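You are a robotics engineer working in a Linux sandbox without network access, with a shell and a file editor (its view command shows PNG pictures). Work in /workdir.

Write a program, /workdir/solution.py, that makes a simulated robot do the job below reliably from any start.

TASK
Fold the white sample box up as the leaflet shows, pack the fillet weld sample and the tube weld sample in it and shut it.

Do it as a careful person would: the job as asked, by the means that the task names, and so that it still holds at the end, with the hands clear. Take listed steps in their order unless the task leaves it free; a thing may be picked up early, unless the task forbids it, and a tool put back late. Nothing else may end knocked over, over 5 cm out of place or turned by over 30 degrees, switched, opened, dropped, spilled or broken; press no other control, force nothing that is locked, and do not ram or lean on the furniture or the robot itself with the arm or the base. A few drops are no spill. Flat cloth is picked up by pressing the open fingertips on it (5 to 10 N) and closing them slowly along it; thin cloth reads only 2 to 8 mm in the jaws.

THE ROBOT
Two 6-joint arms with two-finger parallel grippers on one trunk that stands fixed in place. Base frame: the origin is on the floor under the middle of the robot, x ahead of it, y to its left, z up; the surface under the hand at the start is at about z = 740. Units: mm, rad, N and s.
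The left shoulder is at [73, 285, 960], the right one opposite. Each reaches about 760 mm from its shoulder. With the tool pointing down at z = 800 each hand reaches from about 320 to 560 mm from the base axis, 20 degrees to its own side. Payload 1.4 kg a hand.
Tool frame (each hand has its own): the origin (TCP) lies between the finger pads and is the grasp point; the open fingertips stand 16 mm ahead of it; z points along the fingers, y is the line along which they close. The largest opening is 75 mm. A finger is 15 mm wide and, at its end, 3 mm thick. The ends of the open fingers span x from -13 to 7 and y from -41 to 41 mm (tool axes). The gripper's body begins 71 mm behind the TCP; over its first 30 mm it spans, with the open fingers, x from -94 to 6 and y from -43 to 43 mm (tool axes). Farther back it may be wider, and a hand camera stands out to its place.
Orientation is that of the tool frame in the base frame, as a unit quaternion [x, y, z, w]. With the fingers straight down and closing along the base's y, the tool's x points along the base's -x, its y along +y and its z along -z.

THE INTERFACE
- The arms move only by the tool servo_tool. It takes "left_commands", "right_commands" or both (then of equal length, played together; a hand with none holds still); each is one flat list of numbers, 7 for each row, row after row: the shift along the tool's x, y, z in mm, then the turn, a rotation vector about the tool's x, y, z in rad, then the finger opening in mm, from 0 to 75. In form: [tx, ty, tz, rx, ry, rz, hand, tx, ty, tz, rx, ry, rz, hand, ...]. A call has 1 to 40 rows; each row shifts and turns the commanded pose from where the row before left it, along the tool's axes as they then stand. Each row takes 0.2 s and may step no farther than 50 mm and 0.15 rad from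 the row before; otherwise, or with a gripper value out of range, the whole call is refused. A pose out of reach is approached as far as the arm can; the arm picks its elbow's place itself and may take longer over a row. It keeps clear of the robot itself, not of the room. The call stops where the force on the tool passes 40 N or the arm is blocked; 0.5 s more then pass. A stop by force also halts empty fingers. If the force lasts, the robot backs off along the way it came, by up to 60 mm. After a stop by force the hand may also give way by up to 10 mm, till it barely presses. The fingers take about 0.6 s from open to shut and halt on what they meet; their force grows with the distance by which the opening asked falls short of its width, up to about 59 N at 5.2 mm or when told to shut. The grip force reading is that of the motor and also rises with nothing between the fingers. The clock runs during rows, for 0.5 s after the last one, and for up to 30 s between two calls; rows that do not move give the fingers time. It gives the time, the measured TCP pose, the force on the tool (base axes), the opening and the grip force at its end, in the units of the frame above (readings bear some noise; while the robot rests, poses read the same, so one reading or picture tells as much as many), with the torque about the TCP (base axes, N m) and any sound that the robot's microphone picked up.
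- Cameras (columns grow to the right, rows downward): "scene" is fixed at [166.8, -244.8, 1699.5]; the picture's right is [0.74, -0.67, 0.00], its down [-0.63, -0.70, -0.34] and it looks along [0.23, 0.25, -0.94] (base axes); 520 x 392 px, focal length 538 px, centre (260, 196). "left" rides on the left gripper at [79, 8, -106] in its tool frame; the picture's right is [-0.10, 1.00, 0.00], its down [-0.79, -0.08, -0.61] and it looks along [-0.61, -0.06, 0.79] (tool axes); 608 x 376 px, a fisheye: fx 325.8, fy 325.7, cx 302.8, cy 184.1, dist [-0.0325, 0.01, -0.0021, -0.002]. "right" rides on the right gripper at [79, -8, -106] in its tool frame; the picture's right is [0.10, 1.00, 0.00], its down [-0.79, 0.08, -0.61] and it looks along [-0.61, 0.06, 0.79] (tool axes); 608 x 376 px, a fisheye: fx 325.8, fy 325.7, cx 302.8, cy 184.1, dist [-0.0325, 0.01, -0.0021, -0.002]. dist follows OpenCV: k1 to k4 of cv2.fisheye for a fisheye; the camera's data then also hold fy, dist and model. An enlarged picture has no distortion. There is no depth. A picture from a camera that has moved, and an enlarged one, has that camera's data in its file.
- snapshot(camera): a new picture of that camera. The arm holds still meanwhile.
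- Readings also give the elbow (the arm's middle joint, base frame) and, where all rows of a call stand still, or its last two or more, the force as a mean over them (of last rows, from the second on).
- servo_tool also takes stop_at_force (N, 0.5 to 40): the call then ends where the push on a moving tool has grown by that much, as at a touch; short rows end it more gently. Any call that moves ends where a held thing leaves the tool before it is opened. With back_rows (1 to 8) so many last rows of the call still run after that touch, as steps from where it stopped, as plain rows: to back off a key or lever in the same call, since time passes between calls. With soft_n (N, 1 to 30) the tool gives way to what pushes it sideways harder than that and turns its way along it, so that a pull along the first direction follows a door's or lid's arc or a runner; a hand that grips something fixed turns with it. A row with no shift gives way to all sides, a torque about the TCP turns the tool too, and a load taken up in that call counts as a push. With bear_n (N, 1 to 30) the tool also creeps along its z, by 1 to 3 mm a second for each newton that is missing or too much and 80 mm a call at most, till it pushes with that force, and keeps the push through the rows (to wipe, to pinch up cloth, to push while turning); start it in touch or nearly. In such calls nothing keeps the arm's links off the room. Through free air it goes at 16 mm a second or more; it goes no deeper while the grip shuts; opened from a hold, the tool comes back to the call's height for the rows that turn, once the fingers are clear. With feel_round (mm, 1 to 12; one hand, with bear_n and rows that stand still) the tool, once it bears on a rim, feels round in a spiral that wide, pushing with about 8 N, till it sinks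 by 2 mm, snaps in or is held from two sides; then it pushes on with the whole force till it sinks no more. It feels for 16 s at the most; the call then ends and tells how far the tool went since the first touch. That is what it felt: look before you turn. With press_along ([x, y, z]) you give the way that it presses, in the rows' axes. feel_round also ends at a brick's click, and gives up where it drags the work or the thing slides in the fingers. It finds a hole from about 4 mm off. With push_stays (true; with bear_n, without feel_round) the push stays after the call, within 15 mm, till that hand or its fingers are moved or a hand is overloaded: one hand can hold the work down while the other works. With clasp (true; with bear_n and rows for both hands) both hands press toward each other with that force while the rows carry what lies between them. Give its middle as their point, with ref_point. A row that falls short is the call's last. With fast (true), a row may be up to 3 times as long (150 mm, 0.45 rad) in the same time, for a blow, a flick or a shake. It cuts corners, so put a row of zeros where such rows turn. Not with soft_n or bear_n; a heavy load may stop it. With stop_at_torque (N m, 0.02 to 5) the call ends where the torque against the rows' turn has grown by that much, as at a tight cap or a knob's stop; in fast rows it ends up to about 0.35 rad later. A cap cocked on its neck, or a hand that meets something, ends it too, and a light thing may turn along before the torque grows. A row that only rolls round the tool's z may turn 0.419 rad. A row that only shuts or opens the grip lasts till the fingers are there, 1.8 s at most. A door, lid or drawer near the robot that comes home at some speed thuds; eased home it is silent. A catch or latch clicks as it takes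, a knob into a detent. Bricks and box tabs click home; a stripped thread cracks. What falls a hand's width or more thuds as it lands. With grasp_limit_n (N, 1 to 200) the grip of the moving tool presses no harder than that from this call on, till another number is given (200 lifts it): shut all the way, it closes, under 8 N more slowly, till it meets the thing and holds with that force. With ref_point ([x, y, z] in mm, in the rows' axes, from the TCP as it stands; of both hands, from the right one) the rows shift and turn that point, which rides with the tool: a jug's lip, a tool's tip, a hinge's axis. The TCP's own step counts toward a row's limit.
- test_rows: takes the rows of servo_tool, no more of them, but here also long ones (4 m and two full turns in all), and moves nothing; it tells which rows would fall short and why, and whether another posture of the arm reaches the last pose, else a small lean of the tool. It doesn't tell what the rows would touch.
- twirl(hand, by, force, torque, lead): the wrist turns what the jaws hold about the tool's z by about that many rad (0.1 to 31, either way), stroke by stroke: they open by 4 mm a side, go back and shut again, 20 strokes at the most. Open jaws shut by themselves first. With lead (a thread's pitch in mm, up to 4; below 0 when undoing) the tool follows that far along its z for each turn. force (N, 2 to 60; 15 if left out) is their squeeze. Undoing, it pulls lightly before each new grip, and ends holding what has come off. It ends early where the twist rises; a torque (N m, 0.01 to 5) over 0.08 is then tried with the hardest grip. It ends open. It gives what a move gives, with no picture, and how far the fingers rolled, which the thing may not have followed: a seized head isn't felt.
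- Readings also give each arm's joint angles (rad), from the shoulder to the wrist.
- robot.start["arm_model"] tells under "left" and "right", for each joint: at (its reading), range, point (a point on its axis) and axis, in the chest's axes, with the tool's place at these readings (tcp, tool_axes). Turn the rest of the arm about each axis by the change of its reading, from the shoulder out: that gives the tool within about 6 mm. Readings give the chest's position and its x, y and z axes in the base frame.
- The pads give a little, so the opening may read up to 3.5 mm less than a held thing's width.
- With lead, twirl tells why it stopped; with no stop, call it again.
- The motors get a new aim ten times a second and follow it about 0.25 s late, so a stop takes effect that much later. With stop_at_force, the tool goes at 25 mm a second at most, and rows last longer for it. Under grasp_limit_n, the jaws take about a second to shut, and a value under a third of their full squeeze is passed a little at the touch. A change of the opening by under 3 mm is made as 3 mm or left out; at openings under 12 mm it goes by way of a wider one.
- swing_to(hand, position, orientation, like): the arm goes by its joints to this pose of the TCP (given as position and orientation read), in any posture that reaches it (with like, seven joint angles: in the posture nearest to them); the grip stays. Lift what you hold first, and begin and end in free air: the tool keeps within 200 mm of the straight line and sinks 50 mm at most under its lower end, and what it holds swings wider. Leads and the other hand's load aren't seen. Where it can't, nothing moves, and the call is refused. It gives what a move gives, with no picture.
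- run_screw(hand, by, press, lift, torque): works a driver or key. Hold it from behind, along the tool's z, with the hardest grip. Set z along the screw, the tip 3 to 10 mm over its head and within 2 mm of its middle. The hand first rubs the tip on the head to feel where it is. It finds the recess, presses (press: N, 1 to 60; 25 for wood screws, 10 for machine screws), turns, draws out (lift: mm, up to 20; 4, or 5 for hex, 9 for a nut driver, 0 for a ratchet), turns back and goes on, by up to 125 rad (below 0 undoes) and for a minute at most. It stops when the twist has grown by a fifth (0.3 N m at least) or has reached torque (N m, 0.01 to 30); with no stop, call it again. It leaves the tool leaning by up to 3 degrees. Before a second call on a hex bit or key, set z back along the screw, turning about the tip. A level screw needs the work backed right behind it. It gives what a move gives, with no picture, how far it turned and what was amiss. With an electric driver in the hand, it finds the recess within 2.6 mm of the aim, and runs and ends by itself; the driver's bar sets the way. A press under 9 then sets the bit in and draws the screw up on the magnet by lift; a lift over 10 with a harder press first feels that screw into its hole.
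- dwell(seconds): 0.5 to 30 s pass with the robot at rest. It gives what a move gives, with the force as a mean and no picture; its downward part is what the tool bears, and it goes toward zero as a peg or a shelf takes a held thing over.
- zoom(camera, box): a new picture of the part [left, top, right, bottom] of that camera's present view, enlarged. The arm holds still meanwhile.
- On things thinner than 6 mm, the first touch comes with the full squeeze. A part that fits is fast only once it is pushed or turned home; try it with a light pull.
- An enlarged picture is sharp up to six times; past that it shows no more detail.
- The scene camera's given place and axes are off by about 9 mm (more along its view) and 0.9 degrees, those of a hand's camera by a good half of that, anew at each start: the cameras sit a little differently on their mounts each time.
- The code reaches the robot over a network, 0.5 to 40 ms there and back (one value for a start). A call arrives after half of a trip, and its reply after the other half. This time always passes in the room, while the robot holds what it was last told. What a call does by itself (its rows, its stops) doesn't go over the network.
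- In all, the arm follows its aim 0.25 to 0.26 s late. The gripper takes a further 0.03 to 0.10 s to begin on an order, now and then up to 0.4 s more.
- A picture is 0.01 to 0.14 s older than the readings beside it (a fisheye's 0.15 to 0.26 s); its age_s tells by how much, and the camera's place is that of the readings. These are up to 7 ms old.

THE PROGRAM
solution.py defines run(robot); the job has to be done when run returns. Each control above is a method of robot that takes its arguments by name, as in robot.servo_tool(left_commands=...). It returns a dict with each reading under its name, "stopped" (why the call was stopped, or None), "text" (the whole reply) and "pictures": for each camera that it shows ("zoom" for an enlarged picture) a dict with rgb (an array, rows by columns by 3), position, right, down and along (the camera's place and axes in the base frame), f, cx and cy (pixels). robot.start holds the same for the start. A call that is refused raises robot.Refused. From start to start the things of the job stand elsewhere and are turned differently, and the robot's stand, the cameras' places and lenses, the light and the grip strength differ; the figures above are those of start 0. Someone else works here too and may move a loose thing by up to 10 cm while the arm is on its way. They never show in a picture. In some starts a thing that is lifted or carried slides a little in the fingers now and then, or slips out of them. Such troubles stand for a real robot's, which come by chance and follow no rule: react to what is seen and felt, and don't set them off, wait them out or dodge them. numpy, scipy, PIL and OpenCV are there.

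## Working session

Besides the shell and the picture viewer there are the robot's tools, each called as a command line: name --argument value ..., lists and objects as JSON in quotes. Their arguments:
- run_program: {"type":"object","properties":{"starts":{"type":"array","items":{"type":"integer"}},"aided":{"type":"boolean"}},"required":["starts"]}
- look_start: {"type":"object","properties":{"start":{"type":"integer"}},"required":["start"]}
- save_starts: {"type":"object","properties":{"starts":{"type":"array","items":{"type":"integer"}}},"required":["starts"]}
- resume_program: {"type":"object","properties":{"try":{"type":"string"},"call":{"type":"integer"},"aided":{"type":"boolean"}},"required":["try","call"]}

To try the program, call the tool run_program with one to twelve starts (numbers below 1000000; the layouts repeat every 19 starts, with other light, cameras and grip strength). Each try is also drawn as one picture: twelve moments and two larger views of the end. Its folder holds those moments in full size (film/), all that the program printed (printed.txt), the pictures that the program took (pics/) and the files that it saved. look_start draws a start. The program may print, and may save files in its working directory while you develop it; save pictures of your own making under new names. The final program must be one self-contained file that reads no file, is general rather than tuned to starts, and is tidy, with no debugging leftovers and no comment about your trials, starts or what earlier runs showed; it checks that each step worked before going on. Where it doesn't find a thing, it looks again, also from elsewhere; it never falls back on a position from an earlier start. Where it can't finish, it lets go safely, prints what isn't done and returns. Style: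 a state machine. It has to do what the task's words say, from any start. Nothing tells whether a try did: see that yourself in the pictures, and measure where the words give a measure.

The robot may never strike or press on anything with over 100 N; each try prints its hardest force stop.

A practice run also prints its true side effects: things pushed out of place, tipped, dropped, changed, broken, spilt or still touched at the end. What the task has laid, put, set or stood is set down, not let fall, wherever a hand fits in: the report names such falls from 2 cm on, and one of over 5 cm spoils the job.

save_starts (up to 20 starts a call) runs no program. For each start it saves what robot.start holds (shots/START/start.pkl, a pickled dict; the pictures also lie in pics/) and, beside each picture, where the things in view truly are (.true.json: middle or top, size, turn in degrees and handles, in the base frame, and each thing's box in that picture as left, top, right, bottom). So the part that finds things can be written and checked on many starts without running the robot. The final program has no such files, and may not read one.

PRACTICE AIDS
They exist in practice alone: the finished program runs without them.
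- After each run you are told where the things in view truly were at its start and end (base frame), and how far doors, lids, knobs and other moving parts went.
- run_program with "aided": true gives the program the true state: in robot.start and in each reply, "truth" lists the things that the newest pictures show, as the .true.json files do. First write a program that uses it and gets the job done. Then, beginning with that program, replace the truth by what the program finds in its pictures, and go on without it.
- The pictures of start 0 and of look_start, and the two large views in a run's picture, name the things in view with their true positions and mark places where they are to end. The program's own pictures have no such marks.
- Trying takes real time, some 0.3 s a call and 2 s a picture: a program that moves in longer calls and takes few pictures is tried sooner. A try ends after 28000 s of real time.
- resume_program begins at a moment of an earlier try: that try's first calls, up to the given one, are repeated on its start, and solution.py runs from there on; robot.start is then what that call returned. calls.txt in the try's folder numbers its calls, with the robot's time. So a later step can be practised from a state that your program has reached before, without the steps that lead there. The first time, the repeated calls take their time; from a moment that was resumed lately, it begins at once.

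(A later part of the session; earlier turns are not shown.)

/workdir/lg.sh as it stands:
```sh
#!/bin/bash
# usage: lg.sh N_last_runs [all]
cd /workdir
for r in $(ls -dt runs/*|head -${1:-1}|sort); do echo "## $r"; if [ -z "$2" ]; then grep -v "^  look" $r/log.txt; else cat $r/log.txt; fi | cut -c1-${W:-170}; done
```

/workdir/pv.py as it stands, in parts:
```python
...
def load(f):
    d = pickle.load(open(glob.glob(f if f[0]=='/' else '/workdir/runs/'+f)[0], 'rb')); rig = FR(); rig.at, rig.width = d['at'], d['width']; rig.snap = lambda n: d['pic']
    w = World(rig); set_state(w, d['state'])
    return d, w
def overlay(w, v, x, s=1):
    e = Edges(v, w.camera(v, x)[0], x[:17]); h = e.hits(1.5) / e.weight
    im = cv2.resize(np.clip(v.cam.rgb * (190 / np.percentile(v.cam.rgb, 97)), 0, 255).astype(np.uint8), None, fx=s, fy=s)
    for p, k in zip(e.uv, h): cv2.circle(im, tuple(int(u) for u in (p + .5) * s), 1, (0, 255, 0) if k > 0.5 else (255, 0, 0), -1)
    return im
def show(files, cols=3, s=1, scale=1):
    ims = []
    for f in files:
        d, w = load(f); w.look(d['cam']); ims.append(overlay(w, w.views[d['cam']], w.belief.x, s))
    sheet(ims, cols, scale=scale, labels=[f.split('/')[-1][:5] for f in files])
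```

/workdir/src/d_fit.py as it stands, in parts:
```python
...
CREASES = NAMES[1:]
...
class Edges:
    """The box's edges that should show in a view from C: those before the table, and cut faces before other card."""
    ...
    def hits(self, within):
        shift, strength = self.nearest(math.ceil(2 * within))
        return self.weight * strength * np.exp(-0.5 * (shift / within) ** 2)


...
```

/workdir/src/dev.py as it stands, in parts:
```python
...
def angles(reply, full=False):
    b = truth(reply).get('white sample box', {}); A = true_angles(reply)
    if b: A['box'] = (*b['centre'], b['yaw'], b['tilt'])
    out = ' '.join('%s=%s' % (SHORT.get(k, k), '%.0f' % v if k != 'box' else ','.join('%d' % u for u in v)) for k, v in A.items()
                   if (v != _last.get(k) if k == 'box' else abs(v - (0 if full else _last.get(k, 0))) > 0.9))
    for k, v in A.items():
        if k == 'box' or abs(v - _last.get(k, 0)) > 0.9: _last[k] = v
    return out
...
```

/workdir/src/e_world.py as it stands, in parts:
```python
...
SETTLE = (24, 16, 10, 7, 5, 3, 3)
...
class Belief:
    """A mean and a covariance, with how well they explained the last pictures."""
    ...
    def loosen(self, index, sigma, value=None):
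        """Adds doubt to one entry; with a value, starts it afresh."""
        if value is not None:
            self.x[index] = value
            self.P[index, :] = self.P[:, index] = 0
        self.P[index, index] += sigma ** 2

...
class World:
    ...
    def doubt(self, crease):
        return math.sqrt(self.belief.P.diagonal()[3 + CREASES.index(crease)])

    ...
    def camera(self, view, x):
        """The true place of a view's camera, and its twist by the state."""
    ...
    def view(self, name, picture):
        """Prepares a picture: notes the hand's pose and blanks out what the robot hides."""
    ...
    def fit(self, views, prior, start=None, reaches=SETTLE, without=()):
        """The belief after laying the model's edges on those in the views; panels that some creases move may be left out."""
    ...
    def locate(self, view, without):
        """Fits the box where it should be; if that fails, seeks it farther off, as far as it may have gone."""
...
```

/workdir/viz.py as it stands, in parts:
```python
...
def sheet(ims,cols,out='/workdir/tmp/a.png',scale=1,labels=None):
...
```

```bash
cd /workdir && ./lg.sh 1
```

```text
## runs/077_start12
STATE 643 t0 cpu0 raise_lid
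 job 655 l z[ 0 -6 -8] x[-10   0   0] hold [  0 -78] z[ 0  5 -8] 
   sees S+=90 S-=90 be+=90 be-=92 fe-=90 F=90 T=88 I=91 w+=90 w-=91 fl=74 box=407,-101,741,1,0
   . l [  3 338  71] off [3 0 0] push [0. 0. 0.] 
   . l [  2 328  16] off [ 2 -1  1] push [0. 0. 0.] 
   . l [  0 306  10] off [ 0 -1  1] push [0. 0. 0.] 
   . l [  0 303   2] off [0 0 1] push [ 0.  0. -1.] 
   . l [ -3 295   3] off [-3 -7  2] push [ 0. -3. -1.] 
   . l [ -2 293   3] off [-2 -2  2] push [ 0. -4. -0.] 
   . l [ -3 293   8] off [-3 -2  1] push [ 0. -4.  0.] 
   . l [ -3 293  17] off [-3 -2  2] push [ 0. -4.  1.] L=2
   . l [ -2 291  32] off [-2 -2  2] push [ 0. -4.  1.] L=5
   . l [ -2 287  51] off [-2  0  0] push [ 0. -4. -1.] L=9
   . l [  0 279  70] off [0 0 0] push [ 0. -4. -1.] L=13
   . l [  0 271  87] off [ 0  2 -1] push [ 0. -4. -2.] L=18
   under:  | rise [ 0  2 -1]  | top   
   . l [  0 284  59] off [ 0 -1  0] push [ 0. -2. -1.] L=12
   . l [  1 292  33] off [ 1  0 -1] push [0. 0. 0.] L=8
   . l [  3 310  37] off [3 0 0] push [0. 0. 0.] L=3
   . l [  2 305  83] off [2 0 1] push [0. 0. 0.] 
  =  | est S+=91 S-=89 be+=91 be-=92 fe+=90 fe-=90 F=89 T=88 I=92 L=3 w+=91 w-=90 fl=74
STATE 674 t1150 cpu3 shut_lid
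 TROUBLE 674 no room to work on the back
'lid']))
    ~~~~^^^^^^^^^^^^^^^^^^^^^^^^^^^^^^^^^^^^^^^^^^^^^^^^^^^^^^^^^^^^^^^^^
  File "solution.py", line 2217, in shut
    stroke = crew.prepare(job)
  File "solution.py", line 2581, in pr
    s = prepare(self, job); self.rig.snap(cam); log('   sees', angles(self.rig.reply, True)); return s
  File "solution.py", line 2544, in _pr
    s = _prepare(self, job); log(' job', self.rig.robot.n, tell(self, s), 'margin %d' % job.margin * (job.margin > 0)); VERBOSE[0] = v
  File "solution.py", line 1703, in prepare
    stroke = self.arrange(job)
  File "solution.py", line 1692, in arrange
    raise Trouble(f'no room to work on the {job.worked[0]}')
<run_path>.Trouble: no room to work on the back
```

```bash
cd /workdir && grep -n "def raise_job" -A22 src_bak_071/h_strokes.py; grep -n "STATE 58\|STATE 60" -A8 runs/073_start7/log.txt | cut -c1-170; echo; grep -n "STATE 643" -A30 runs/073_start12/log.txt | cut -c1-170
```

```text
227:def raise_job(top=48.0):
228-    """Shut fingertips take the lid's far end up by friction, so far that it stays off the table."""
229-    strokes = []
230-    for hand, R, _, cost in grips(CROSSWISE, ((40, 0.0), (30, 0.5)), both_ways((8, 1.5))):
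231-        def way(total, reach, above=0.0, inward=0.0, upward=0.0, pace=6.0):
232-            place, axes = on_lid(total, reach, above)
233-            return Way(finger_at(place, R), 0.0, axes @ [0, -inward, upward], pace)
234-
235-        carry = [way(a, 156, 0, 2.8, 1.0, 10) for a in np.linspace(12, top, 4)]
236-        carry += [way(top - 14, 156, 0, 1.5, 0, 12), way(top - 28, 156, pace=12), way(top - 30, 175, pace=12), way(top - 18, 185, pace=20)]
237-        strokes.append(Stroke(hand, cost, [way(0, 198, 70), way(0, 190, 14, pace=15), way(0, 167, 8, pace=8)], [way(0, 164, 0, 0, -1), way(0, 156, 0, 2.8, -0.7)],
238-                              [way(0, 156, 0, 3.5, -0.5), way(5, 156, 0, 3.2, 1.0)], [], carry))
239-    return lid_job(strokes, [{'back': top}])
240-
241-
242-def close_job(back, lid):
243-    """Shut fingers get behind the raised lid, take it up by its far edge and push it over the box."""
244-    strokes = []
245-    corner = apply(panel_poses({'back': back, 'lid': lid})['lid'], [0, 293, 0])
246-    start = math.degrees(math.atan2(corner[2], corner[1] - 81.5))
247-    for hand, R, finger, cost in grips(CROSSWISE, ((45, 0.0), (35, 0.5)), both_ways((14, 0.5), (28, 2.0))):
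248-        def under(total, inward, upward, off=(0, 0, 0)):
249-            place, axes = on_lid(total, 153.2)
216:STATE 587 t1052 cpu165 raise_lid
217-  look 593 r 0.89/104 err [8 8 2] T+6 I-6 
218-  look 598 l 0.84/180 err [7 5 2] T+6 I-6 
219- job 599 l z[ 0 -6 -8] x[-10   0   0] hold [  0 -78] z[ 0  5 -8] 
220-   under: L=3 box=345,-108,741,-16,0 | rise   | top [1 0 0]  L=5 box=346,-108,741,-16,0
221-  look 608 l 0.81/189 err [6 4 1] T+6 I-6 L+3 
222-  =  | est B=4 L=8
223:STATE 608 t1086 cpu167 shut_lid
224-  look 611 l 0.84/174 err [5 7 1] T+6 I-6 L+3 
225- job 612 l z[ 0 -7 -7] x[-10   0   0] hold [  0 -78] z[ 0  5 -8] 
226-  look 632 r 0.80/128 err [7 9 2] T+6 I-6 fl-10 B? 
227-  look 635 r 0.92/141 err [8 9 2] T+6 I-6 L-3 fl-10 
228-  = be+=90 be-=90 B=88 L=94 fl=85 box=346,-106,741,-16,0 | est B=86 L=91
229-END t1130 cpu169 None S+=91 S-=91 be+=90 be-=90 fe-=90 F=90 T=82 I=98 B=88 L=94 w+=90 w-=90 fl=85

221:STATE 643 t1109 cpu176 raise_lid
222-  look 649 r 0.95/99 err [-14  -6  -1] 
223-  look 654 l 0.81/197 err [-13  -5  -1] 
224- job 655 l z[ 0 -6 -8] x[-10   0   0] hold [  0 -78] z[ 0  5 -8] 
225-   under: L=3 box=407,-101,741,1,0 | rise   | top [5 0 1]  L=-0
226-  look 665 l 0.77/196 err [-12 -10  -1] L+9 w+-5 
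227-  =  | est B=2 L=9 w+=85
228-STATE 665 t1146 cpu177 shut_lid
229-  look 668 l 0.65/169 err [-20  11  -1] L+11 w++12 fl-3 
230-  look 674 r 0.96/102 err [-15  -4   0] B-3 
231-  look 679 l 0.62/176 err [-22  11  -1] L+11 w++12 
232- job 680 l z[ 0 -7 -7] x[-10   0   0] hold [  0 -78] z[ 0  5 -8] 
233-  look 701 r 0.89/139 err [-17  -1  -1] be+-12 be--11 B+78 
234-  look   spot  tub/tub [-17  -6] -0 fil/fil [-17  -4] -2 | loose 1
235-  = S+=89 be+=103 be-=103 B=8 fl=74 box=414,-107,741,-1,0 | est B=86 L=90 w+=102
236-END t1204 cpu181 None S+=89 S-=89 be+=103 be-=103 fe+=90 fe-=90 F=90 T=88 I=91 B=8 w-=91 fl=74
```

```bash
cd /workdir && cat src/d_fit.py pv.py
```

```text
NAMES = list(PANELS)
CREASES = NAMES[1:]
SLOTS = [[(s * 24.0, -77.0), (s * 24.0, -72.4), (s * 60.8, -72.4), (s * 60.8, -77.0)] for s in (1, -1)]
TABS = [(-59.0, -26.0), (26.0, 59.0)]
PLATFORM = np.array([[-100.0, -450.0, 823.0], [164.0, 450.0, 865.0]])
WOOD_TONE = -0.56
CUBE = np.array(list(itertools.product((-1.0, 1.0), repeat=3)))


def anticlockwise(points):
    p = np.array(points, float)
    area = np.sum(p[:, 0] * np.roll(p[:, 1], -1) - p[:, 1] * np.roll(p[:, 0], -1))
    return p if area > 0 else p[::-1]


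def half_planes(outline):
    side = np.roll(outline, -1, 0) - outline
    normal = np.column_stack([-side[:, 1], side[:, 0]]) / np.linalg.norm(side, axis=1)[:, None]
    return normal.T, np.sum(outline * normal, 1)


OUTLINES = [anticlockwise(PANELS[n][3]) for n in NAMES]
BOUNDS = [half_planes(outline) for outline in OUTLINES]


def depth_inside(bounds, xy):
    """How far points lie inside a convex outline (below zero: outside)."""
    return (xy @ bounds[0] - bounds[1]).min(-1)


def edge_samples(spacing=3.5):
    """Points along the panels' outlines and the slots: panel, place, outward normal, whether the card is cut there, and loop."""
    loops = list(enumerate(OUTLINES)) + [(0, anticlockwise(s)[::-1]) for s in SLOTS]
    samples = []
    for number, (k, loop) in enumerate(loops):
        for a, b in zip(loop, np.roll(loop, -1, 0)):
            length = np.linalg.norm(b - a)
            count = max(1, int(length / spacing))
            out = np.array([b[1] - a[1], a[0] - b[0]]) / length
            for p in a + np.outer((np.arange(count) + 0.5) / count, b - a):
                cut = not any(depth_inside(bounds, p + 0.6 * out) > 0 for j, bounds in enumerate(BOUNDS) if j != k)
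                tab = NAMES[k] == 'inner' and out[1] < -0.9 and any(lo < p[0] < hi for lo, hi in TABS)
                samples.append((k, p + 2.5 * tab * out, out, cut, number))
    return map(np.array, zip(*samples))


EDGE_PANEL, EDGE_PLACE, EDGE_NORMAL, EDGE_CUT, EDGE_LOOP = edge_samples()


def moved_by(crease, name):
    while name is not None and name != crease:
        name = PANELS[name][0]
    return name == crease


MOVED = np.array([[moved_by(c, n) for n in NAMES] for c in CREASES])


def hidden_by_panels(eye, points, own, poses):
    hidden = np.zeros(len(points), bool)
    for k, T in enumerate(poses):
        e, p = (eye - T[:3, 3]) @ T[:3, :3], (points - T[:3, 3]) @ T[:3, :3]
        crossing = (e[2] * p[:, 2] < 0) & (np.abs(p[:, 2]) > 0.3) & (own != k)
        if crossing.any():
            s = e[2] / (e[2] - p[crossing, 2])
            hidden[crossing] |= depth_inside(BOUNDS[k], e[:2] + s[:, None] * (p[crossing, :2] - e[:2])) > -1.5
    return hidden


def gripper_hulls(opening):
    """Convex pieces that cover the fingers and the body, in the tool frame."""
    pieces = []
    for s in (1, -1):
        rings = [(16, -13, 7, 3.5), (-8, -24, 7, 9), (-62, -75, 7, 33)]
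        corners = [[(x, s * (opening / 2 + y), z) for x in (lo, hi) for y in (0, thick)] for z, lo, hi, thick in rings]
        pieces += [corners[0] + corners[1], corners[1] + corners[2]]
    reach = max(45, opening / 2 + 36)
    pieces.append([(x, y, z) for x in (-94, 7) for y in (-reach, reach) for z in (-64, -100)])
    return [np.array(p, float) for p in pieces]


def arm_hulls(hand, tool, opening):
    """Convex pieces that cover a whole arm, in the base frame."""
    lens = np.array([85.0, 8.0 * SIDE[hand], -112.0])
    pieces = gripper_hulls(opening) + [CUBE * (40, 40, 50) + (-CRANK, 0, -140), CUBE * 18 + lens,
                                       np.vstack([CUBE * 7 + lens, CUBE * 7 + (-10, 0, -125)])]
    points = joint_axes(hand, tool)[0]
    links = [np.vstack([points[i] + CUBE * r, points[i + 1] + CUBE * r]) for i, r in ((0, 50), (1, 42), (2, 38), (3, 45))]
    return [apply(tool, p) for p in pieces] + links


def trunk_hulls():
    """The platform, in short pieces that stay convex in a fisheye."""
    half = (PLATFORM[1] - PLATFORM[0]) / [2, 12, 2]
    return [CUBE * half + PLATFORM.mean(0) + (0, half[1] * k, 0) for k in range(-5, 6, 2)]


def hull_mask(cam, hulls, margin=0):
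    """Pixels covered by convex pieces given in the camera's frame."""
    mask = np.zeros(cam.size[::-1], np.uint8)
    for P in hulls:
        i, j = np.triu_indices(len(P), 1)
        dense = np.concatenate([P[i] + s * (P[j] - P[i]) for s in (0, 0.25, 0.5, 0.75, 1)])
        dense = dense[dense[:, 2] > 5]
        if len(dense) > 2:
            uv = np.clip(cam.pixels(dense), -4000, 4000)
            cv2.fillConvexPoly(mask, cv2.convexHull(np.round(uv).astype(np.int32)), 1)
    return cv2.dilate(mask, np.ones((2 * margin + 1,) * 2, np.uint8)) > 0


def sample(image, uv):
    uv = np.asarray(uv, np.float32)
    flat = uv.reshape(-1, 2)
    grid = np.concatenate([flat, np.zeros((256 - len(flat) % 256, 2), np.float32)]).reshape(-1, 256, 2)
    out = cv2.remap(image, grid[..., 0], grid[..., 1], cv2.INTER_LINEAR, borderMode=cv2.BORDER_REPLICATE)
    return out.reshape(-1, *image.shape[2:])[:len(flat)].reshape(uv.shape[:-1] + image.shape[2:])


class View:
    """A picture made ready for fitting; read is the tool's pose by the readings, for a hand's camera.

    Pale is how much bluer than the table's wood a pixel is: card is, in shadow too, and its cut edges are not."""

    def __init__(self, name, cam, read=None):
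        self.name, self.cam, self.read = name, cam, read
        red, green, blue = np.log(cv2.GaussianBlur(cam.rgb.astype(np.float32), (0, 0), 1.0) + 6).transpose(2, 0, 1)
        brownish = np.abs(green - red - 0.38 * (blue - red)) < 0.08
        woody = brownish & (red > math.log(45)) & (np.abs(blue - red - WOOD_TONE) < 0.2)
        tone, bright = (np.median(image[woody]) for image in (blue - red, red)) if woody.sum() > 500 else (WOOD_TONE, math.log(120))
        self.pale, self.light = blue - red - np.float32(tone), red - np.float32(bright)
        self.wood = brownish & (np.abs(self.pale + 0.05) < 0.2)
        self.usable = None


def box_pose(x):
    return pose(rot([0, 0, x[2]]), [x[0], x[1], TABLE])


class Edges:
    """The box's edges that should show in a view from C: those before the table, and cut faces before other card."""

    def __init__(self, view, C, state):
        self.view, self.eye, self.box = view, C[:3, 3], box_pose(state)
        self.poses = self.box @ np.array(list(panel_poses(dict(zip(CREASES, state[3:]))).values()))
        face = np.sign(dot(self.eye - self.poses[:, :3, 3], self.poses[:, :3, 2]))[EDGE_PANEL]
        M = self.poses[EDGE_PANEL]
        P = dot(M[:, :3, :3], np.column_stack([EDGE_PLACE, CARD / 2 * face])[:, None]) + M[:, :3, 3]
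        Q = (P - self.eye) @ C[:3, :3]
        uv = view.cam.pixels(Q)
        self.card = np.zeros_like(view.usable)
        for k in range(len(NAMES)):
            if Q[EDGE_LOOP == k, 2].max() > 10:
                cv2.fillPoly(self.card, [np.clip(uv[EDGE_LOOP == k] * 4, -16000, 16000).astype(np.int32)], 1.0, shift=2)
        index = np.flatnonzero((Q[:, 2] > 10) & (sample(view.usable, uv) > 0.99) & (EDGE_CUT | (face < 0)))
        Q, uv, M = Q[index], uv[index], M[index]
        D = np.stack([view.cam.pixels(Q + 0.1 * C[k, :3]) - uv for k in range(3)], -1) / 0.1
        out = dot(M[:, :3, :2], EDGE_NORMAL[index, None])
        along = dot(D, cross(M[:, :3, 2], out)[:, None])
        length = np.linalg.norm(along, axis=1)
        normal = np.column_stack([along[:, 1], -along[:, 0]]) / np.maximum(length, 1e-9)[:, None]
        normal *= np.sign(dot(normal, dot(D, out[:, None])))[:, None]
        slope = np.einsum('ni,nij->nj', normal, D)
        cut_width = np.maximum(-CARD * face[index] * dot(slope, M[:, :3, 2]), 0) * EDGE_CUT[index]
        beyond = uv + cut_width[:, None] * normal
        backed = sample(self.card, beyond + 3 * normal) > 0.5
        weight = np.minimum(1.0, length) * np.where(backed, np.clip(cut_width / 1.5 - 0.5, 0, 1), sample(self.card, uv - 3 * normal))
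        uv[backed] = beyond[backed]
        keep = np.flatnonzero(weight > 0.1)
        keep = keep[~hidden_by_panels(self.eye, P[index[keep]], EDGE_PANEL[index[keep]], self.poses)]
        self.panel, self.points = EDGE_PANEL[index[keep]], P[index[keep]]
        self.uv, self.normal, self.slope, self.weight = uv[keep], normal[keep], slope[keep], weight[keep]
        self.sign, self.shaded = np.where(backed[keep], -1.0, 1.0), M[keep, 2, 2] * face[index[keep]] < 0.5

    def by_camera(self):
        """How the edges shift across themselves in the picture with a twist of the camera."""
        return -np.column_stack([self.slope, cross(self.points - self.eye, self.slope)])

    def by_box(self):
        """How they shift with the box's place and its creases."""
        columns = [self.slope[:, 0], self.slope[:, 1], cross(self.points - self.box[:3, 3], self.slope)[:, 2]]
        for moved, name, T in zip(MOVED, CREASES, self.poses[1:]):
            point, axis = PANELS[name][1:3]
            lever = cross(T[:3, :2] @ axis, self.points - apply(T, [*point, 0.0]))
            columns.append(dot(lever, self.slope) * moved[self.panel] * math.pi / 180)
        return np.column_stack(columns)

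    def nearest(self, reach):
        """For each edge, how far off a step of its kind is found, and how surely."""
        line = self.uv[:, None] + np.arange(-reach - 2.5, reach + 3)[:, None] * self.normal[:, None]
        pale, light, usable = (sample(image, line) for image in (self.view.pale, self.view.light, self.view.usable))
        drop = self.sign[:, None] * (pale[:, :-3] - pale[:, 3:]) + 0.25 * self.shaded[:, None] * np.maximum(light[:, 3:] - light[:, :-3], 0)
        drop *= usable[:, :-3] * usable[:, 3:] > 0.99
        offsets, mid = np.arange(-reach, reach + 1), drop[:, 1:-1]
        peak = (mid >= drop[:, :-2]) & (mid > drop[:, 2:])
        merit = peak * np.clip(mid / 0.1 - 0.5, 0, 1.5) * np.exp(-0.5 * (offsets / (0.7 * reach)) ** 2)
        best, n = merit.argmax(1), np.arange(len(merit))
        a, b, c = drop[n, best], drop[n, best + 1], drop[n, best + 2]
        found = merit[n, best] > 0
        return offsets[best] + 0.5 * (a - c) / np.minimum(a - 2 * b + c, -1e-6) * found, np.clip(b / 0.08 - 0.6, 0, 1) * found

    def hits(self, within):
        shift, strength = self.nearest(math.ceil(2 * within))
        return self.weight * strength * np.exp(-0.5 * (shift / within) ** 2)


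def best_places(view, C, evidence, faces, near, reach, turns, cell, band, flanks=(), blots=()):
    """For each turn, where on the table round near a thing's faces best cover the evidence, with a band free of it round them.

    Flanks under the faces and blots over them count neither way. Gives (score, x, y, turn), the best first."""
    eye, places = C[:3, 3], []

    def shadow(points, turn):
        P = apply(box_pose((*near, turn)), points)
        return (eye[:2] + (P[:, :2] - eye[:2]) * (eye[2] - TABLE) / np.maximum(eye[2] - P[:, 2:], 40) - near) / cell

    def filled(pieces, turn):
        mask = np.zeros((2 * radius + 1,) * 2, np.float32)
        for points in pieces:
            cv2.fillConvexPoly(mask, cv2.convexHull(((shadow(points, turn) + radius) * 16).astype(np.int32)), 1.0, shift=4)
        return mask

    radius = int(min(max(np.abs(shadow(np.vstack(faces), turn)).max() for turn in turns), 420 / cell) + band / cell + 1)
    steps = np.arange(-radius - int(reach / cell), radius + int(reach / cell) + 1) * cell
    Q = apply(inv(C), np.stack([*np.meshgrid(near[0] + steps, near[1] + steps), np.full((len(steps),) * 2, TABLE)], -1))
    ground = sample((evidence * view.usable).astype(np.float32), view.cam.pixels(Q)) * (Q[..., 2] > 10)
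    for turn in turns:
        shape, body = filled(faces, turn) * (1 - filled(blots, turn)), filled([*faces, *flanks, *blots], turn)
        ring = cv2.dilate(body, np.ones((2 * round(band / cell) + 1,) * 2)) - body
        template = (shape / shape.sum() - ring / ring.sum()) / 2
        scores = cv2.GaussianBlur(cv2.matchTemplate(ground, template, cv2.TM_CCORR), (0, 0), 1.5)
        _, score, _, at = cv2.minMaxLoc(scores)
        places.append((score, *(near + steps[np.array(at) + radius]), turn))
    return sorted(places, reverse=True)
from viz import *
import time
class FR: pass
def set_state(w, d):
    d = copy.deepcopy(d); w.belief.__dict__.update(d.pop('belief')); w.table.__dict__.update(d.pop('table', {}))
    for k in ('loose', 'packed'): d[k] = [Sample(KINDS[i], T) for i, T in d[k]]
    w.__dict__.update(d)
def load(f):
    d = pickle.load(open(glob.glob(f if f[0]=='/' else '/workdir/runs/'+f)[0], 'rb')); rig = FR(); rig.at, rig.width = d['at'], d['width']; rig.snap = lambda n: d['pic']
    w = World(rig); set_state(w, d['state'])
    return d, w
def overlay(w, v, x, s=1):
    e = Edges(v, w.camera(v, x)[0], x[:17]); h = e.hits(1.5) / e.weight
    im = cv2.resize(np.clip(v.cam.rgb * (190 / np.percentile(v.cam.rgb, 97)), 0, 255).astype(np.uint8), None, fx=s, fy=s)
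    for p, k in zip(e.uv, h): cv2.circle(im, tuple(int(u) for u in (p + .5) * s), 1, (0, 255, 0) if k > 0.5 else (255, 0, 0), -1)
    return im
def show(files, cols=3, s=1, scale=1):
    ims = []
    for f in files:
        d, w = load(f); w.look(d['cam']); ims.append(overlay(w, w.views[d['cam']], w.belief.x, s))
    sheet(ims, cols, scale=scale, labels=[f.split('/')[-1][:5] for f in files])
```

```bash
cd /workdir && python3 -c "
from pv import *
show(['073_start12/d701*','073_start7/d632*','073_start7/d635*','073_start12/d665*'],2)
" 
```

```text
(no output)
```

View /workdir/tmp/a.png

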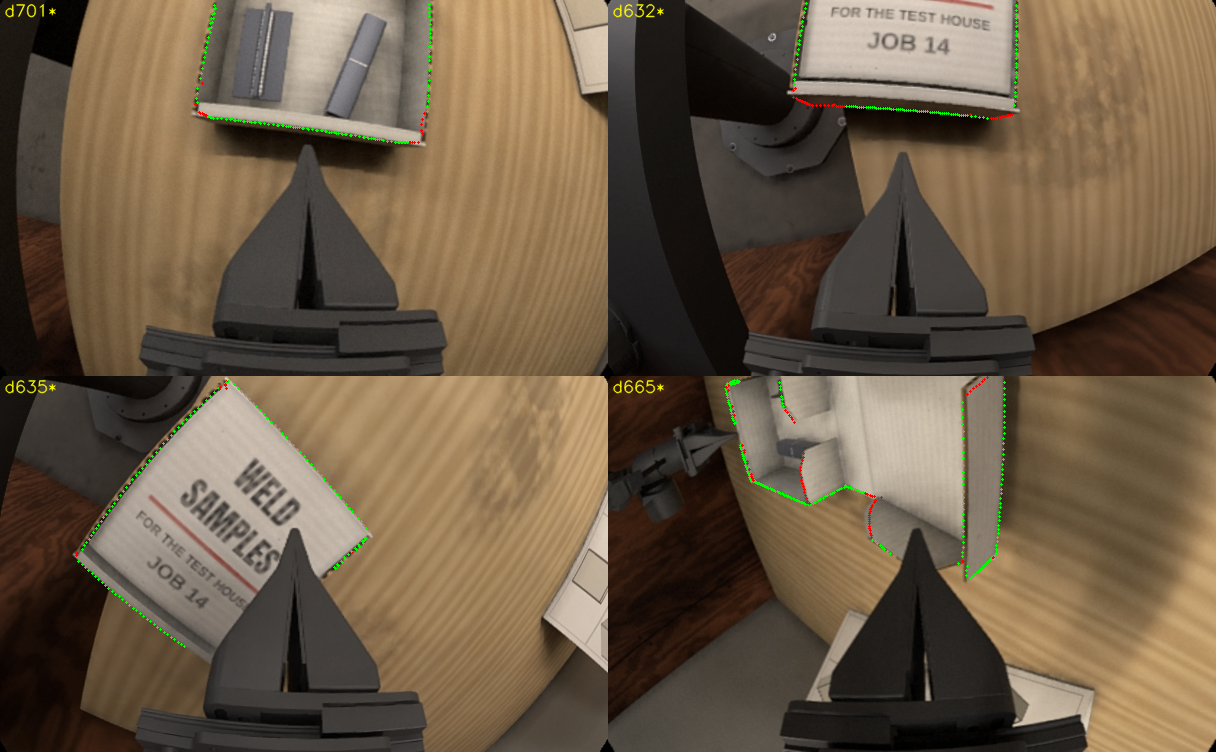

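```bash
cd /workdir && cat > t40.py <<'E'
from pv import *
d,w=load('073_start12/d665*')
print({k:round(v) for k,v in w.angles.items()}, {k: round(w.doubt(k),1) for k in CREASES})
print({k:round(t['now']) for k,t in d['truth'].items() if 'now' in t})
v=w.view(d['cam'],d['pic'])
seen=w.locate(v,['back','lid']); print(seen.share,seen.seen.sum(), seen.x[:3]-w.belief.x[:3])
ims=[]
for B,L in ((0,0),(2,9),(0,4),(8,0)):
    x=seen.x.copy(); x[3+CREASES.index('back')]=B; x[3+CREASES.index('lid')]=L
    e=Edges(v,w.camera(v,x)[0],x[:17]); print(B,L,(e.hits(4)-0.35*e.weight).sum(), e.weight.sum())
    p=Belief(w.belief.x,w.belief.P)
    p.loosen(3+CREASES.index('back'),4,B);p.loosen(3+CREASES.index('lid'),4,L)
    f=w.fit([v],p,x,SETTLE[2:]); print('  fit',f.share,f.score,f.x[3:17].round(),f.x[:3]-w.belief.x[:3])
    if len(ims)<4: ims+= [overlay(w,v,x),overlay(w,v,f.x)]
sheet(ims,2)
E
python3 t40.py
```

```text
{'side+': 91, 'side-': 89, 'back ear+': 91, 'back ear-': 92, 'front ear+': 90, 'front ear-': 90, 'front': 89, 'top': 88, 'inner': 92, 'back': 0, 'lid': 8, 'wing+': 91, 'wing-': 90, 'flap': 74} {'side+': 0.2, 'side-': 0.2, 'back ear+': 0.2, 'back ear-': 0.4, 'front ear+': 1.0, 'front ear-': 1.0, 'front': 0.3, 'top': 1.0, 'inner': 1.0, 'back': 2.0, 'lid': 5.0, 'wing+': 0.5, 'wing-': 0.3, 'flap': 0.5}
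{'wall top': 88, 'front wall': 90, 'inner wall': 91, 'left front ear': 90, 'right front ear': 90, 'lid flap': 74, 'right side': 90, 'left side': 90, 'lid': 0, 'right lid wing': 90, 'left lid wing': 91, 'left back ear': 92}
0.7714974396272842 80.57824714500121 [-0.4 -1.7 -0. ]
0 0 14.376319369150174 191.32243584914534
  fit 0.47357817851097794 13.172020527135707 [91. 89. 91. 92. 90. 90. 89. 88. 92.  3.  1. 91. 90. 74.] [-0.7 -1.7 -0. ]
2 9 53.4665427965234 191.57068717784472
  fit 0.8485769571598543 79.89506016990498 [91. 89. 91. 92. 90. 90. 89. 88. 92.  8.  2. 91. 90. 74.] [-1.2 -3.8 -0. ]
0 4 42.338851170892596 189.3098723051385
  fit 0.46380548380504316 11.871004296650417 [91. 89. 91. 92. 90. 90. 89. 88. 92.  1.  4. 91. 90. 74.] [-0.9 -0.7 -0. ]
8 0 36.74846363139118 190.9597656265696
  fit 0.8560122736512523 86.35165898858007 [91. 89. 91. 92. 90. 90. 89. 88. 92. 10. -0. 91. 90. 74.] [-1.4 -3.1 -0. ]
```

View /workdir/tmp/a.png

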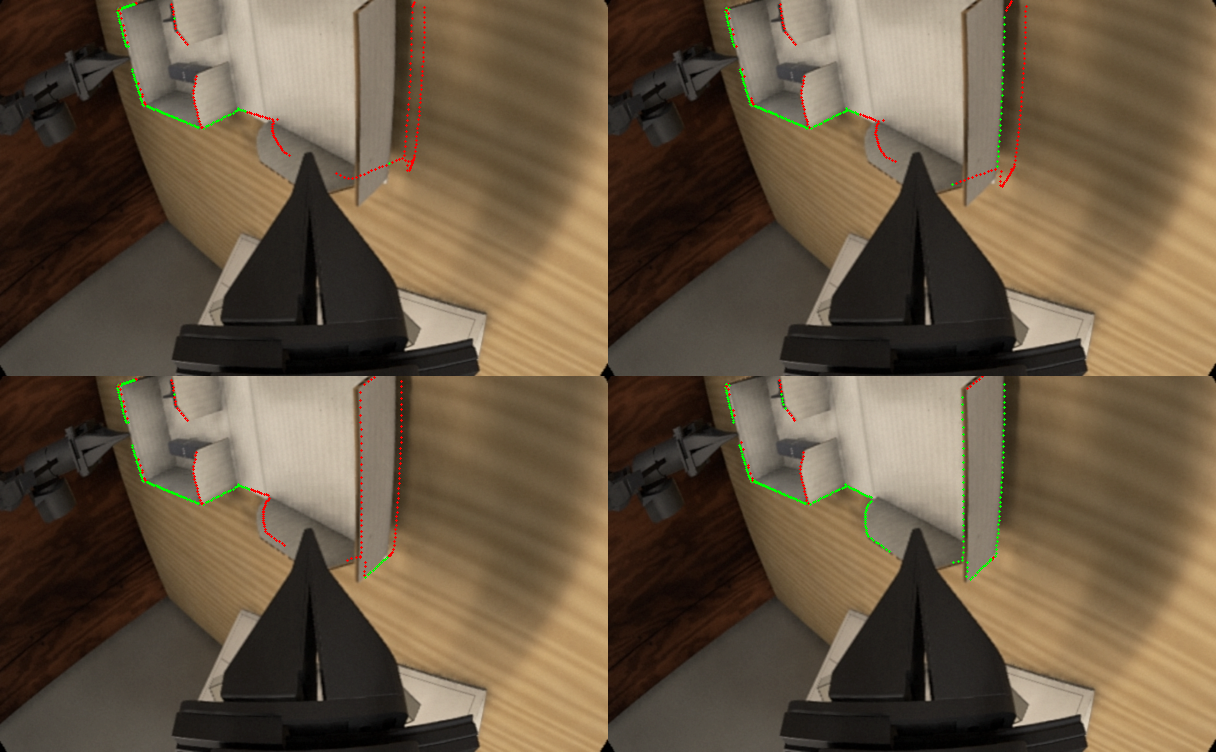

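```bash
cd /workdir && cat src/b_rig.py src/f_plan.py; cat patch.py mk.sh
```

```text
HANDS = ('left', 'right')
# How far each joint comes to rest behind its command, going down and going up.
LAG_LOW = np.radians([-0.22, -0.75, -0.75, -0.15, -0.25, -0.45])
LAG_HIGH = np.radians([0.22, 0.75, 0.30, 0.45, 0.25, 0.45])
LAG_GAIN = 4.0
STIFFNESS = np.array([80.0, 80.0, 80.0, 10.0, 10.0, 10.0]) * 1000  # N mm / rad
MOST_OFFSET = 108.0  # A command much farther than this from the hand counts as blocked.
TIP = np.array([-1.5, 0.0, 16.5])
NO_PUSH = np.zeros(3)


class Trouble(Exception):
    """A step cannot be done as planned."""


class Way:
    """A stop on a hand's way: tool pose, finger opening, the force to put on the world, mm a row to get there,
    and the point of the tool that pushes."""

    def __init__(self, T, opening=None, push=NO_PUSH, pace=30.0, point=TIP):
        self.T, self.opening, self.push, self.pace, self.point = T, opening, np.asarray(push, float), pace, point


def turned_about(point, vec):
    R = rot(vec)
    return pose(R, point - R @ point)


def tip_jacobian(hand, q, point=TIP):
    T, points, axes = arm_at(hand, q)
    tip = dot(T[..., :3, :3], point[..., None, :]) + T[..., :3, 3]
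    return cross(axes, tip[..., None, :] - points)


def loaded(hand, q, push, point=TIP):
    """The joint command that makes a point of the tool push with a force while the joints stand at q."""
    return q + dot(tip_jacobian(hand, q, point), push[..., None, :]) / STIFFNESS


def spare_turn(q):
    """How far the joints are from their ends, in half degrees, which weigh like mm of clearance."""
    return 2 * np.degrees(np.minimum(q - JOINT_LOW, JOINT_HIGH - q)).min(-1)


def spare_reach(hand, T):
    q, stretch = joints_for(hand, T)
    return np.minimum(2 * stretch, spare_turn(q))


class Rig:
    """The two arms, driven by absolute poses in terms of their readings, with the joints' friction led."""

    def __init__(self, robot):
        self.robot = robot
        self.at, self.force, self.torque, self.width, self.squeeze, self.joints = {}, {}, {}, {}, {}, {}
        self.read(robot.start)
        self.goal = {h: self.at[h].copy() for h in HANDS}
        self.cmd = {h: self.at[h].copy() for h in HANDS}
        self.lead = {h: np.zeros(6) for h in HANDS}
        self.trim = {h: np.zeros(6) for h in HANDS}
        self.push = {h: NO_PUSH for h in HANDS}
        self.opening = {h: float(self.width[h]) for h in HANDS}
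        self.clicks = 0

    def read(self, reply):
        self.reply = reply
        for h in HANDS:
            if h + '_position' in reply:
                self.at[h] = pose(Rotation.from_quat(reply[h + '_orientation']).as_matrix(), reply[h + '_position'])
                self.force[h] = np.array(reply[h + '_force'], float)
                self.torque[h] = np.array(reply[h + '_torque'], float)
                self.width[h] = reply[h + '_width']
                self.squeeze[h] = reply[h + '_gripper_force']
                self.joints[h] = np.delete(reply[h + '_joint angles'], 2)

    def row(self, hand, way):
        q = joints_for(hand, way.T)[0]
        change = wrap(q - joints_for(hand, self.goal[hand])[0])
        self.lead[hand] = np.clip(self.lead[hand] + LAG_GAIN * change, LAG_LOW, LAG_HIGH)
        self.trim[hand] = self.trim[hand] * math.exp(-np.abs(change).max() / 0.5)
        bent = loaded(hand, q, way.push, way.point) - q
        bent *= MOST_OFFSET / max(MOST_OFFSET, np.linalg.norm(arm_at(hand, q + bent)[0][:3, 3] - way.T[:3, 3]))
        step = inv(self.cmd[hand]) @ arm_at(hand, q + bent + self.lead[hand] + self.trim[hand])[0]
        shift, turn = step[:3, 3], rotvec(step[:3, :3])
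        shift = shift * min(1.0, 49.5 / max(np.linalg.norm(shift), 1e-9))
        turn = turn * min(1.0, 0.149 / max(np.linalg.norm(turn), 1e-9))
        self.cmd[hand] = self.cmd[hand] @ pose(rot(turn), shift)
        self.goal[hand], self.opening[hand], self.push[hand] = way.T.copy(), way.opening, way.push
        return [float(v) for v in (*shift, *turn, min(75.0, max(0.0, way.opening)))]

    def play(self, tracks, rest=1, **options):
        """Plays rows given as {hand: [Way, ...]}; returns why it stopped, or None."""
        for h, track in tracks.items():
            if min(spare_reach(h, way.T) for way in track) < 2:
                raise Trouble(f'the {h} hand cannot reach')
        first, count, halts = 0, max(len(t) for t in tracks.values()) + rest, 0
        while first < count:
            span = range(first, min(first + 40, count))
            commands = {h + '_commands': [v for i in span for v in self.row(h, track[min(i, len(track) - 1)])]
                        for h, track in tracks.items()}
            self.read(self.robot.servo_tool(**commands, **options))
            self.clicks += sum(line.count('click') for line in self.reply['text'].splitlines() if 'heard' in line)
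            stop, short = self.reply['stopped'], [h for h in tracks if f'{h} hand out of reach' in self.reply['text']]
            for h in HANDS if stop else short:
                self.lose_track(h)
            row = re.search(r'row (\d+).*left the tool', stop or '')
            if row and halts < 3:  # Card that springs off the fingers is no reason to stop.
                first, halts = first + max(int(row[1]) - 2, 0), halts + 1
            elif stop or short:
                return stop or 'out of reach'
            else:
                first = span.stop
        return None

    def could_play(self, tracks):
        """Asks the robot whether these rows are clear of its own body and within its reach; nothing moves."""
        trial, commands = copy.copy(self), {}
        vars(trial).update({name: dict(value) for name, value in vars(self).items() if isinstance(value, dict)})
        for h, track in tracks.items():
            last, rows, stride = self.cmd[h], [], math.ceil(len(track) / 40)
            for left, way in zip(range(len(track) - 1, -1, -1), track):
                opening = trial.row(h, way)[-1]
                if left % stride == 0:
                    step, last = inv(last) @ trial.cmd[h], trial.cmd[h]
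                    rows += [float(v) for v in (*step[:3, 3], *rotvec(step[:3, :3]), opening)]
            commands[h + '_commands'] = rows
        try:
            return 'would fall short' not in self.robot.test_rows(**commands)['text']
        except self.robot.Refused:
            return False

    def lose_track(self, hand):
        """The robot has put its own command in place of ours: start again from the readings."""
        self.goal[hand], self.push[hand], self.trim[hand] = self.at[hand].copy(), NO_PUSH, np.zeros(6)
        self.cmd[hand] = arm_at(hand, joints_for(hand, self.at[hand])[0] + self.lead[hand])[0]

    def track(self, hand, ways):
        """Rows from the last goal through these stops."""
        rows = []
        last = Way(self.goal[hand], self.opening[hand], self.push[hand])
        for way in ways:
            opening = last.opening if way.opening is None else way.opening
            shift = np.linalg.norm(way.T[:3, 3] - last.T[:3, 3]) + abs(opening - last.opening) / 2
            angle = np.linalg.norm(rotvec(last.T[:3, :3].T @ way.T[:3, :3]))
            n = math.ceil(max(1, shift / way.pace, angle / 0.12, np.linalg.norm(way.push - last.push) / 2.5))
            rows += [Way(blend(last.T, way.T, s), last.opening + s * (opening - last.opening), last.push + s * (way.push - last.push),
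                         point=way.point) for s in np.arange(1, n + 1) / n]
            last = rows[-1]
        return rows

    def move(self, hand, *ways, rest=1, **options):
        return self.play({hand: self.track(hand, ways)}, rest, **options)

    def felt(self, hand):
        """The force that the fingertips put on the world, from how far the joints are held off their command."""
        q = joints_for(hand, self.at[hand])[0]
        off = wrap(joints_for(hand, self.cmd[hand])[0] - q) - self.lead[hand]
        doubt = (LAG_HIGH - LAG_LOW) / 2
        return np.linalg.lstsq(tip_jacobian(hand, q) / (STIFFNESS * doubt)[:, None], off / doubt, rcond=None)[0]

    def miss(self, hand):
        return self.goal[hand][:3, 3] - self.at[hand][:3, 3]

    def settle(self, hand, within=1.0, tries=3):
        """In free air, takes out what friction has left between the goal and the readings."""
        for _ in range(tries):
            goal, miss = self.goal[hand], np.linalg.norm(self.miss(hand))
            if miss > 6 or np.linalg.norm(rotvec(goal[:3, :3].T @ self.at[hand][:3, :3])) > 0.03:
                self.lose_track(hand)
                self.move(hand, Way(goal))
                continue
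            if miss < within:
                break
            error = wrap(joints_for(hand, self.goal[hand])[0] - joints_for(hand, self.at[hand])[0])
            lead = np.clip(self.lead[hand] + LAG_GAIN * error, LAG_LOW, LAG_HIGH)
            self.trim[hand] = self.trim[hand] + 0.8 * error * (np.abs(lead - self.lead[hand]) < np.abs(error))
            self.lead[hand] = lead
            self.move(hand, Way(self.goal[hand]))

    def snap(self, camera):
        self.reply = self.robot.snapshot(camera=camera)
        return self.reply['pictures'][camera]

    def zoom(self, camera, box):
        self.reply = self.robot.zoom(camera=camera, box=[int(v) for v in box])
        return self.reply['pictures']['zoom']


# Balls (x, y, z, radius) round one finger and round the gripper in the tool frame, and round the wrist at its knuckle.
FINGER_BALLS = np.array([(7, -9, 4, 5), (-4, 9, -3, 10), (0, 20, -58, 8), (-36, 16, -46, 9), (-58, 28, -78, 7)], float)
GRIPPER_BALLS = np.array([(x, s * y, z, r) for x, y, z, r in ((-15, 43, -94, 11), (-51, 33, -101, 8), (-98, 30, -74, 11))
                          for s in (1, -1)] + [(-44, 0, -152, 30), (-54, 11, -159, 35), (88, 3, -129, 13), (40, 0, -116, 11)], float)
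WRIST_BALLS = np.array([(73, 0, 0, 36), (53, 0, -43, 30), (8, 0, -64, 50)], float)
FOREARM_STOPS = np.array([0.2, 0.4, 0.6, 0.8, 1.0])
RADII = np.concatenate([FINGER_BALLS[:, 3], FINGER_BALLS[:, 3], GRIPPER_BALLS[:, 3], WRIST_BALLS[:, 3], [26, 26, 26, 30, 40]])
PAST_FINGERS = slice(2 * len(FINGER_BALLS), None)
LENS = np.array([82.0, 0.0, -116.0])
AMPLE, TRUNK_MARGIN = 25.0, 12.0


def arm_balls(hand, q, opening):
    T, points, axes = arm_at(hand, q)
    shift = np.asarray(opening)[..., None, None] * [0, 0.5, 0] + np.zeros(q.shape[:-1] + (1, 3))
    local = np.concatenate([(FINGER_BALLS[:, :3] + shift) * [1, s, 1] for s in (1, -1)]
                           + [GRIPPER_BALLS[:, :3] * [1, SIDE[hand], 1] + 0 * shift], -2)
    elbow, wrist, knuckle = (points[..., k, None, :] for k in (2, 3, 4))
    ahead = -SIDE[hand] * axes[..., 4, None, :]
    return np.concatenate([local @ np.swapaxes(T[..., :3, :3], -1, -2) + T[..., None, :3, 3],
                           knuckle - WRIST_BALLS[:, :1] * ahead + WRIST_BALLS[:, 2:3] * (knuckle - wrist) / WRIST,
                           wrist + FOREARM_STOPS[:, None] * (elbow - wrist)], -2)


def outside(excess):
    """The distance from a box, given how far a point lies beyond each pair of its faces."""
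    return np.linalg.norm(np.maximum(excess, 0), axis=-1) + np.minimum(excess.max(-1), 0)


def trunk_gap(balls):
    platform = outside(np.maximum(PLATFORM[0] - balls, balls - PLATFORM[1]))
    post = outside(np.stack([np.hypot(balls[..., 0] - ROOT[0], np.abs(balls[..., 1]) - ROOT[1]) - 57,
                             np.maximum(balls[..., 2] - 1023, 880 - balls[..., 2])], -1))
    return (np.minimum(platform, post) - RADII).min(-1)


def arms_gap(one, other):
    """The least gap between one arm along its whole way and each pose of the other."""
    a = one.reshape(-1, 3)
    square = dot(a, a) + dot(other, other)[..., None] - 2 * other @ a.T
    gaps = np.sqrt(np.maximum(square, 0)) - np.tile(RADII, len(a) // len(RADII))
    return (gaps.min(-1) - RADII).min(-1) + 6


def gripper_gap(points, opening):
    """How far points in the tool frame are from the fingers, the gripper's body and its camera."""
    x, y, z = np.moveaxis(points, -1, 0)
    across = np.abs(y) - opening / 2
    back, thick = np.interp(z, (-62, -8, 16), (-75, -24, -13)), np.interp(z, (-62, -8, 16), (33, 9, 3.5))
    finger = np.maximum.reduce([x - 7, 0.8 * (back - x), -across, 0.93 * (across - thick), z - 16, -62 - z])
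    body = np.maximum.reduce([x - 7, -94 - x, np.abs(y) - np.maximum(45, opening / 2 + 36), z + 62, -200 - z])
    return np.minimum.reduce([finger, body, np.linalg.norm(points - LENS, axis=-1) - 24])


def panel_points(outline, spacing=9.0):
    low, high = outline.min(0), outline.max(0)
    grid = np.stack(np.meshgrid(*(np.linspace(a, b, 2 + int((b - a) / spacing)) for a, b in zip(low, high))), -1).reshape(-1, 2)
    flat = np.vstack([grid[depth_inside(half_planes(outline), grid) > -0.1], outline])
    return np.column_stack([flat, np.zeros(len(flat))])


PANEL_POINTS = dict(zip(NAMES, map(panel_points, OUTLINES)))


def card_points(angles, but=()):
    """Points on the panels that stand up from the table, in the box frame."""
    points = np.vstack([apply(T, PANEL_POINTS[name]) for name, T in panel_poses(angles).items() if name not in but])
    return points[points[:, 2] > 6]


def arm_room(world, hand, T):
    """A quick measure of the room that an arm has at poses, by its reach, its joints' ends and the trunk."""
    q, stretch = world.joints(hand, T)
    room = np.minimum.reduce([4 * stretch, np.degrees(q[:, 2] - FOREARM_BEND) - 5, spare_turn(q)])
    near = (room > 0) & (T[:, 0, 3] < 360)
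    room[near] = np.minimum(room[near], trunk_gap(arm_balls(hand, q[near], 30.0)) - TRUNK_MARGIN)
    return room


class Poses:
    """Poses of one hand in the base frame, with how much room the arm has at each."""

    def __init__(self, world, hand, T, opening, push, point=TIP):
        self.hand, self.T, self.opening = hand, T, opening + np.zeros(len(T))
        self.q, stretch = world.joints(hand, T)
        asked = loaded(hand, self.q, push + np.zeros((len(T), 3)), point)
        self.read, self.asked = arm_balls(hand, self.q, self.opening), arm_balls(hand, asked, self.opening)
        self.true = arm_balls(hand, joints_for(hand, T)[0], self.opening)
        bend = np.minimum(self.q[:, 2], asked[:, 2]) - FOREARM_BEND
        offset = np.linalg.norm(self.asked[:, 0] - self.read[:, 0], axis=1)
        self.room = np.minimum.reduce([4 * stretch, np.degrees(bend) - 5, spare_turn(self.q), spare_turn(asked) + 4,
                                       (MOST_OFFSET + 35 - offset) / 2, np.where(T[:, 2, :3] @ TIP + T[:, 2, 3] > TABLE - 3, np.inf, 0),
                                       np.minimum(trunk_gap(self.read), trunk_gap(self.asked)) - TRUNK_MARGIN,
                                       (self.true[:, :, 2] - RADII - TABLE)[:, PAST_FINGERS].min(1)])

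    def pick(self, index):
        part = copy.copy(self)
        for name, value in vars(self).items():
            setattr(part, name, value if name == 'hand' else value[index])
        return part

    def gap_to(self, points, ease=0.0):
        """The room left to these points of the base frame; ease is added for light things that are meant to be near."""
        if not len(points):
            return np.full(len(self.T), AMPLE)
        local = (points - self.T[:, None, :3, 3]) @ self.T[:, :3, :3]
        arm, radii = self.true[:, -10:], RADII[-10:]
        square = dot(points, points) + dot(arm, arm)[..., None] - 2 * arm @ points.T
        gap = np.minimum(gripper_gap(local, self.opening[:, None]).min(1), (np.sqrt(np.abs(square.min(-1))) - radii).min(1))
        return gap + ease

    def gap_from(self, other):
        """The room between each of these poses and all of the other hand's."""
        return np.minimum(arms_gap(other.asked, self.asked) - 10, arms_gap(other.true, self.true) - 14)


def tightness(room):
    """What little room costs; none at all rules a pose out."""
    return np.where(room > 0, np.maximum(AMPLE - room, 0) ** 2 / AMPLE, np.inf)
def patch(f, rep):
    s=open('/workdir/src/'+f).read()
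    for a,b in rep:
        assert a in s, (f, a)
        s=s.replace(a,b)
    open('/workdir/src/'+f,'w').write(s)
def between(f, a, b, new):
    s=open('/workdir/src/'+f).read(); i=s.index(a); j=s.index(b,i) if b else len(s)
    open('/workdir/src/'+f,'w').write(s[:i]+new+s[j:])
#!/bin/bash
cd /workdir; cat src/[a-y]_*.py src/dev.py "$@" > solution.py; echo "run = guard(run)" >> solution.py; python3 -c "import ast;ast.parse(open('solution.py').read())"
```

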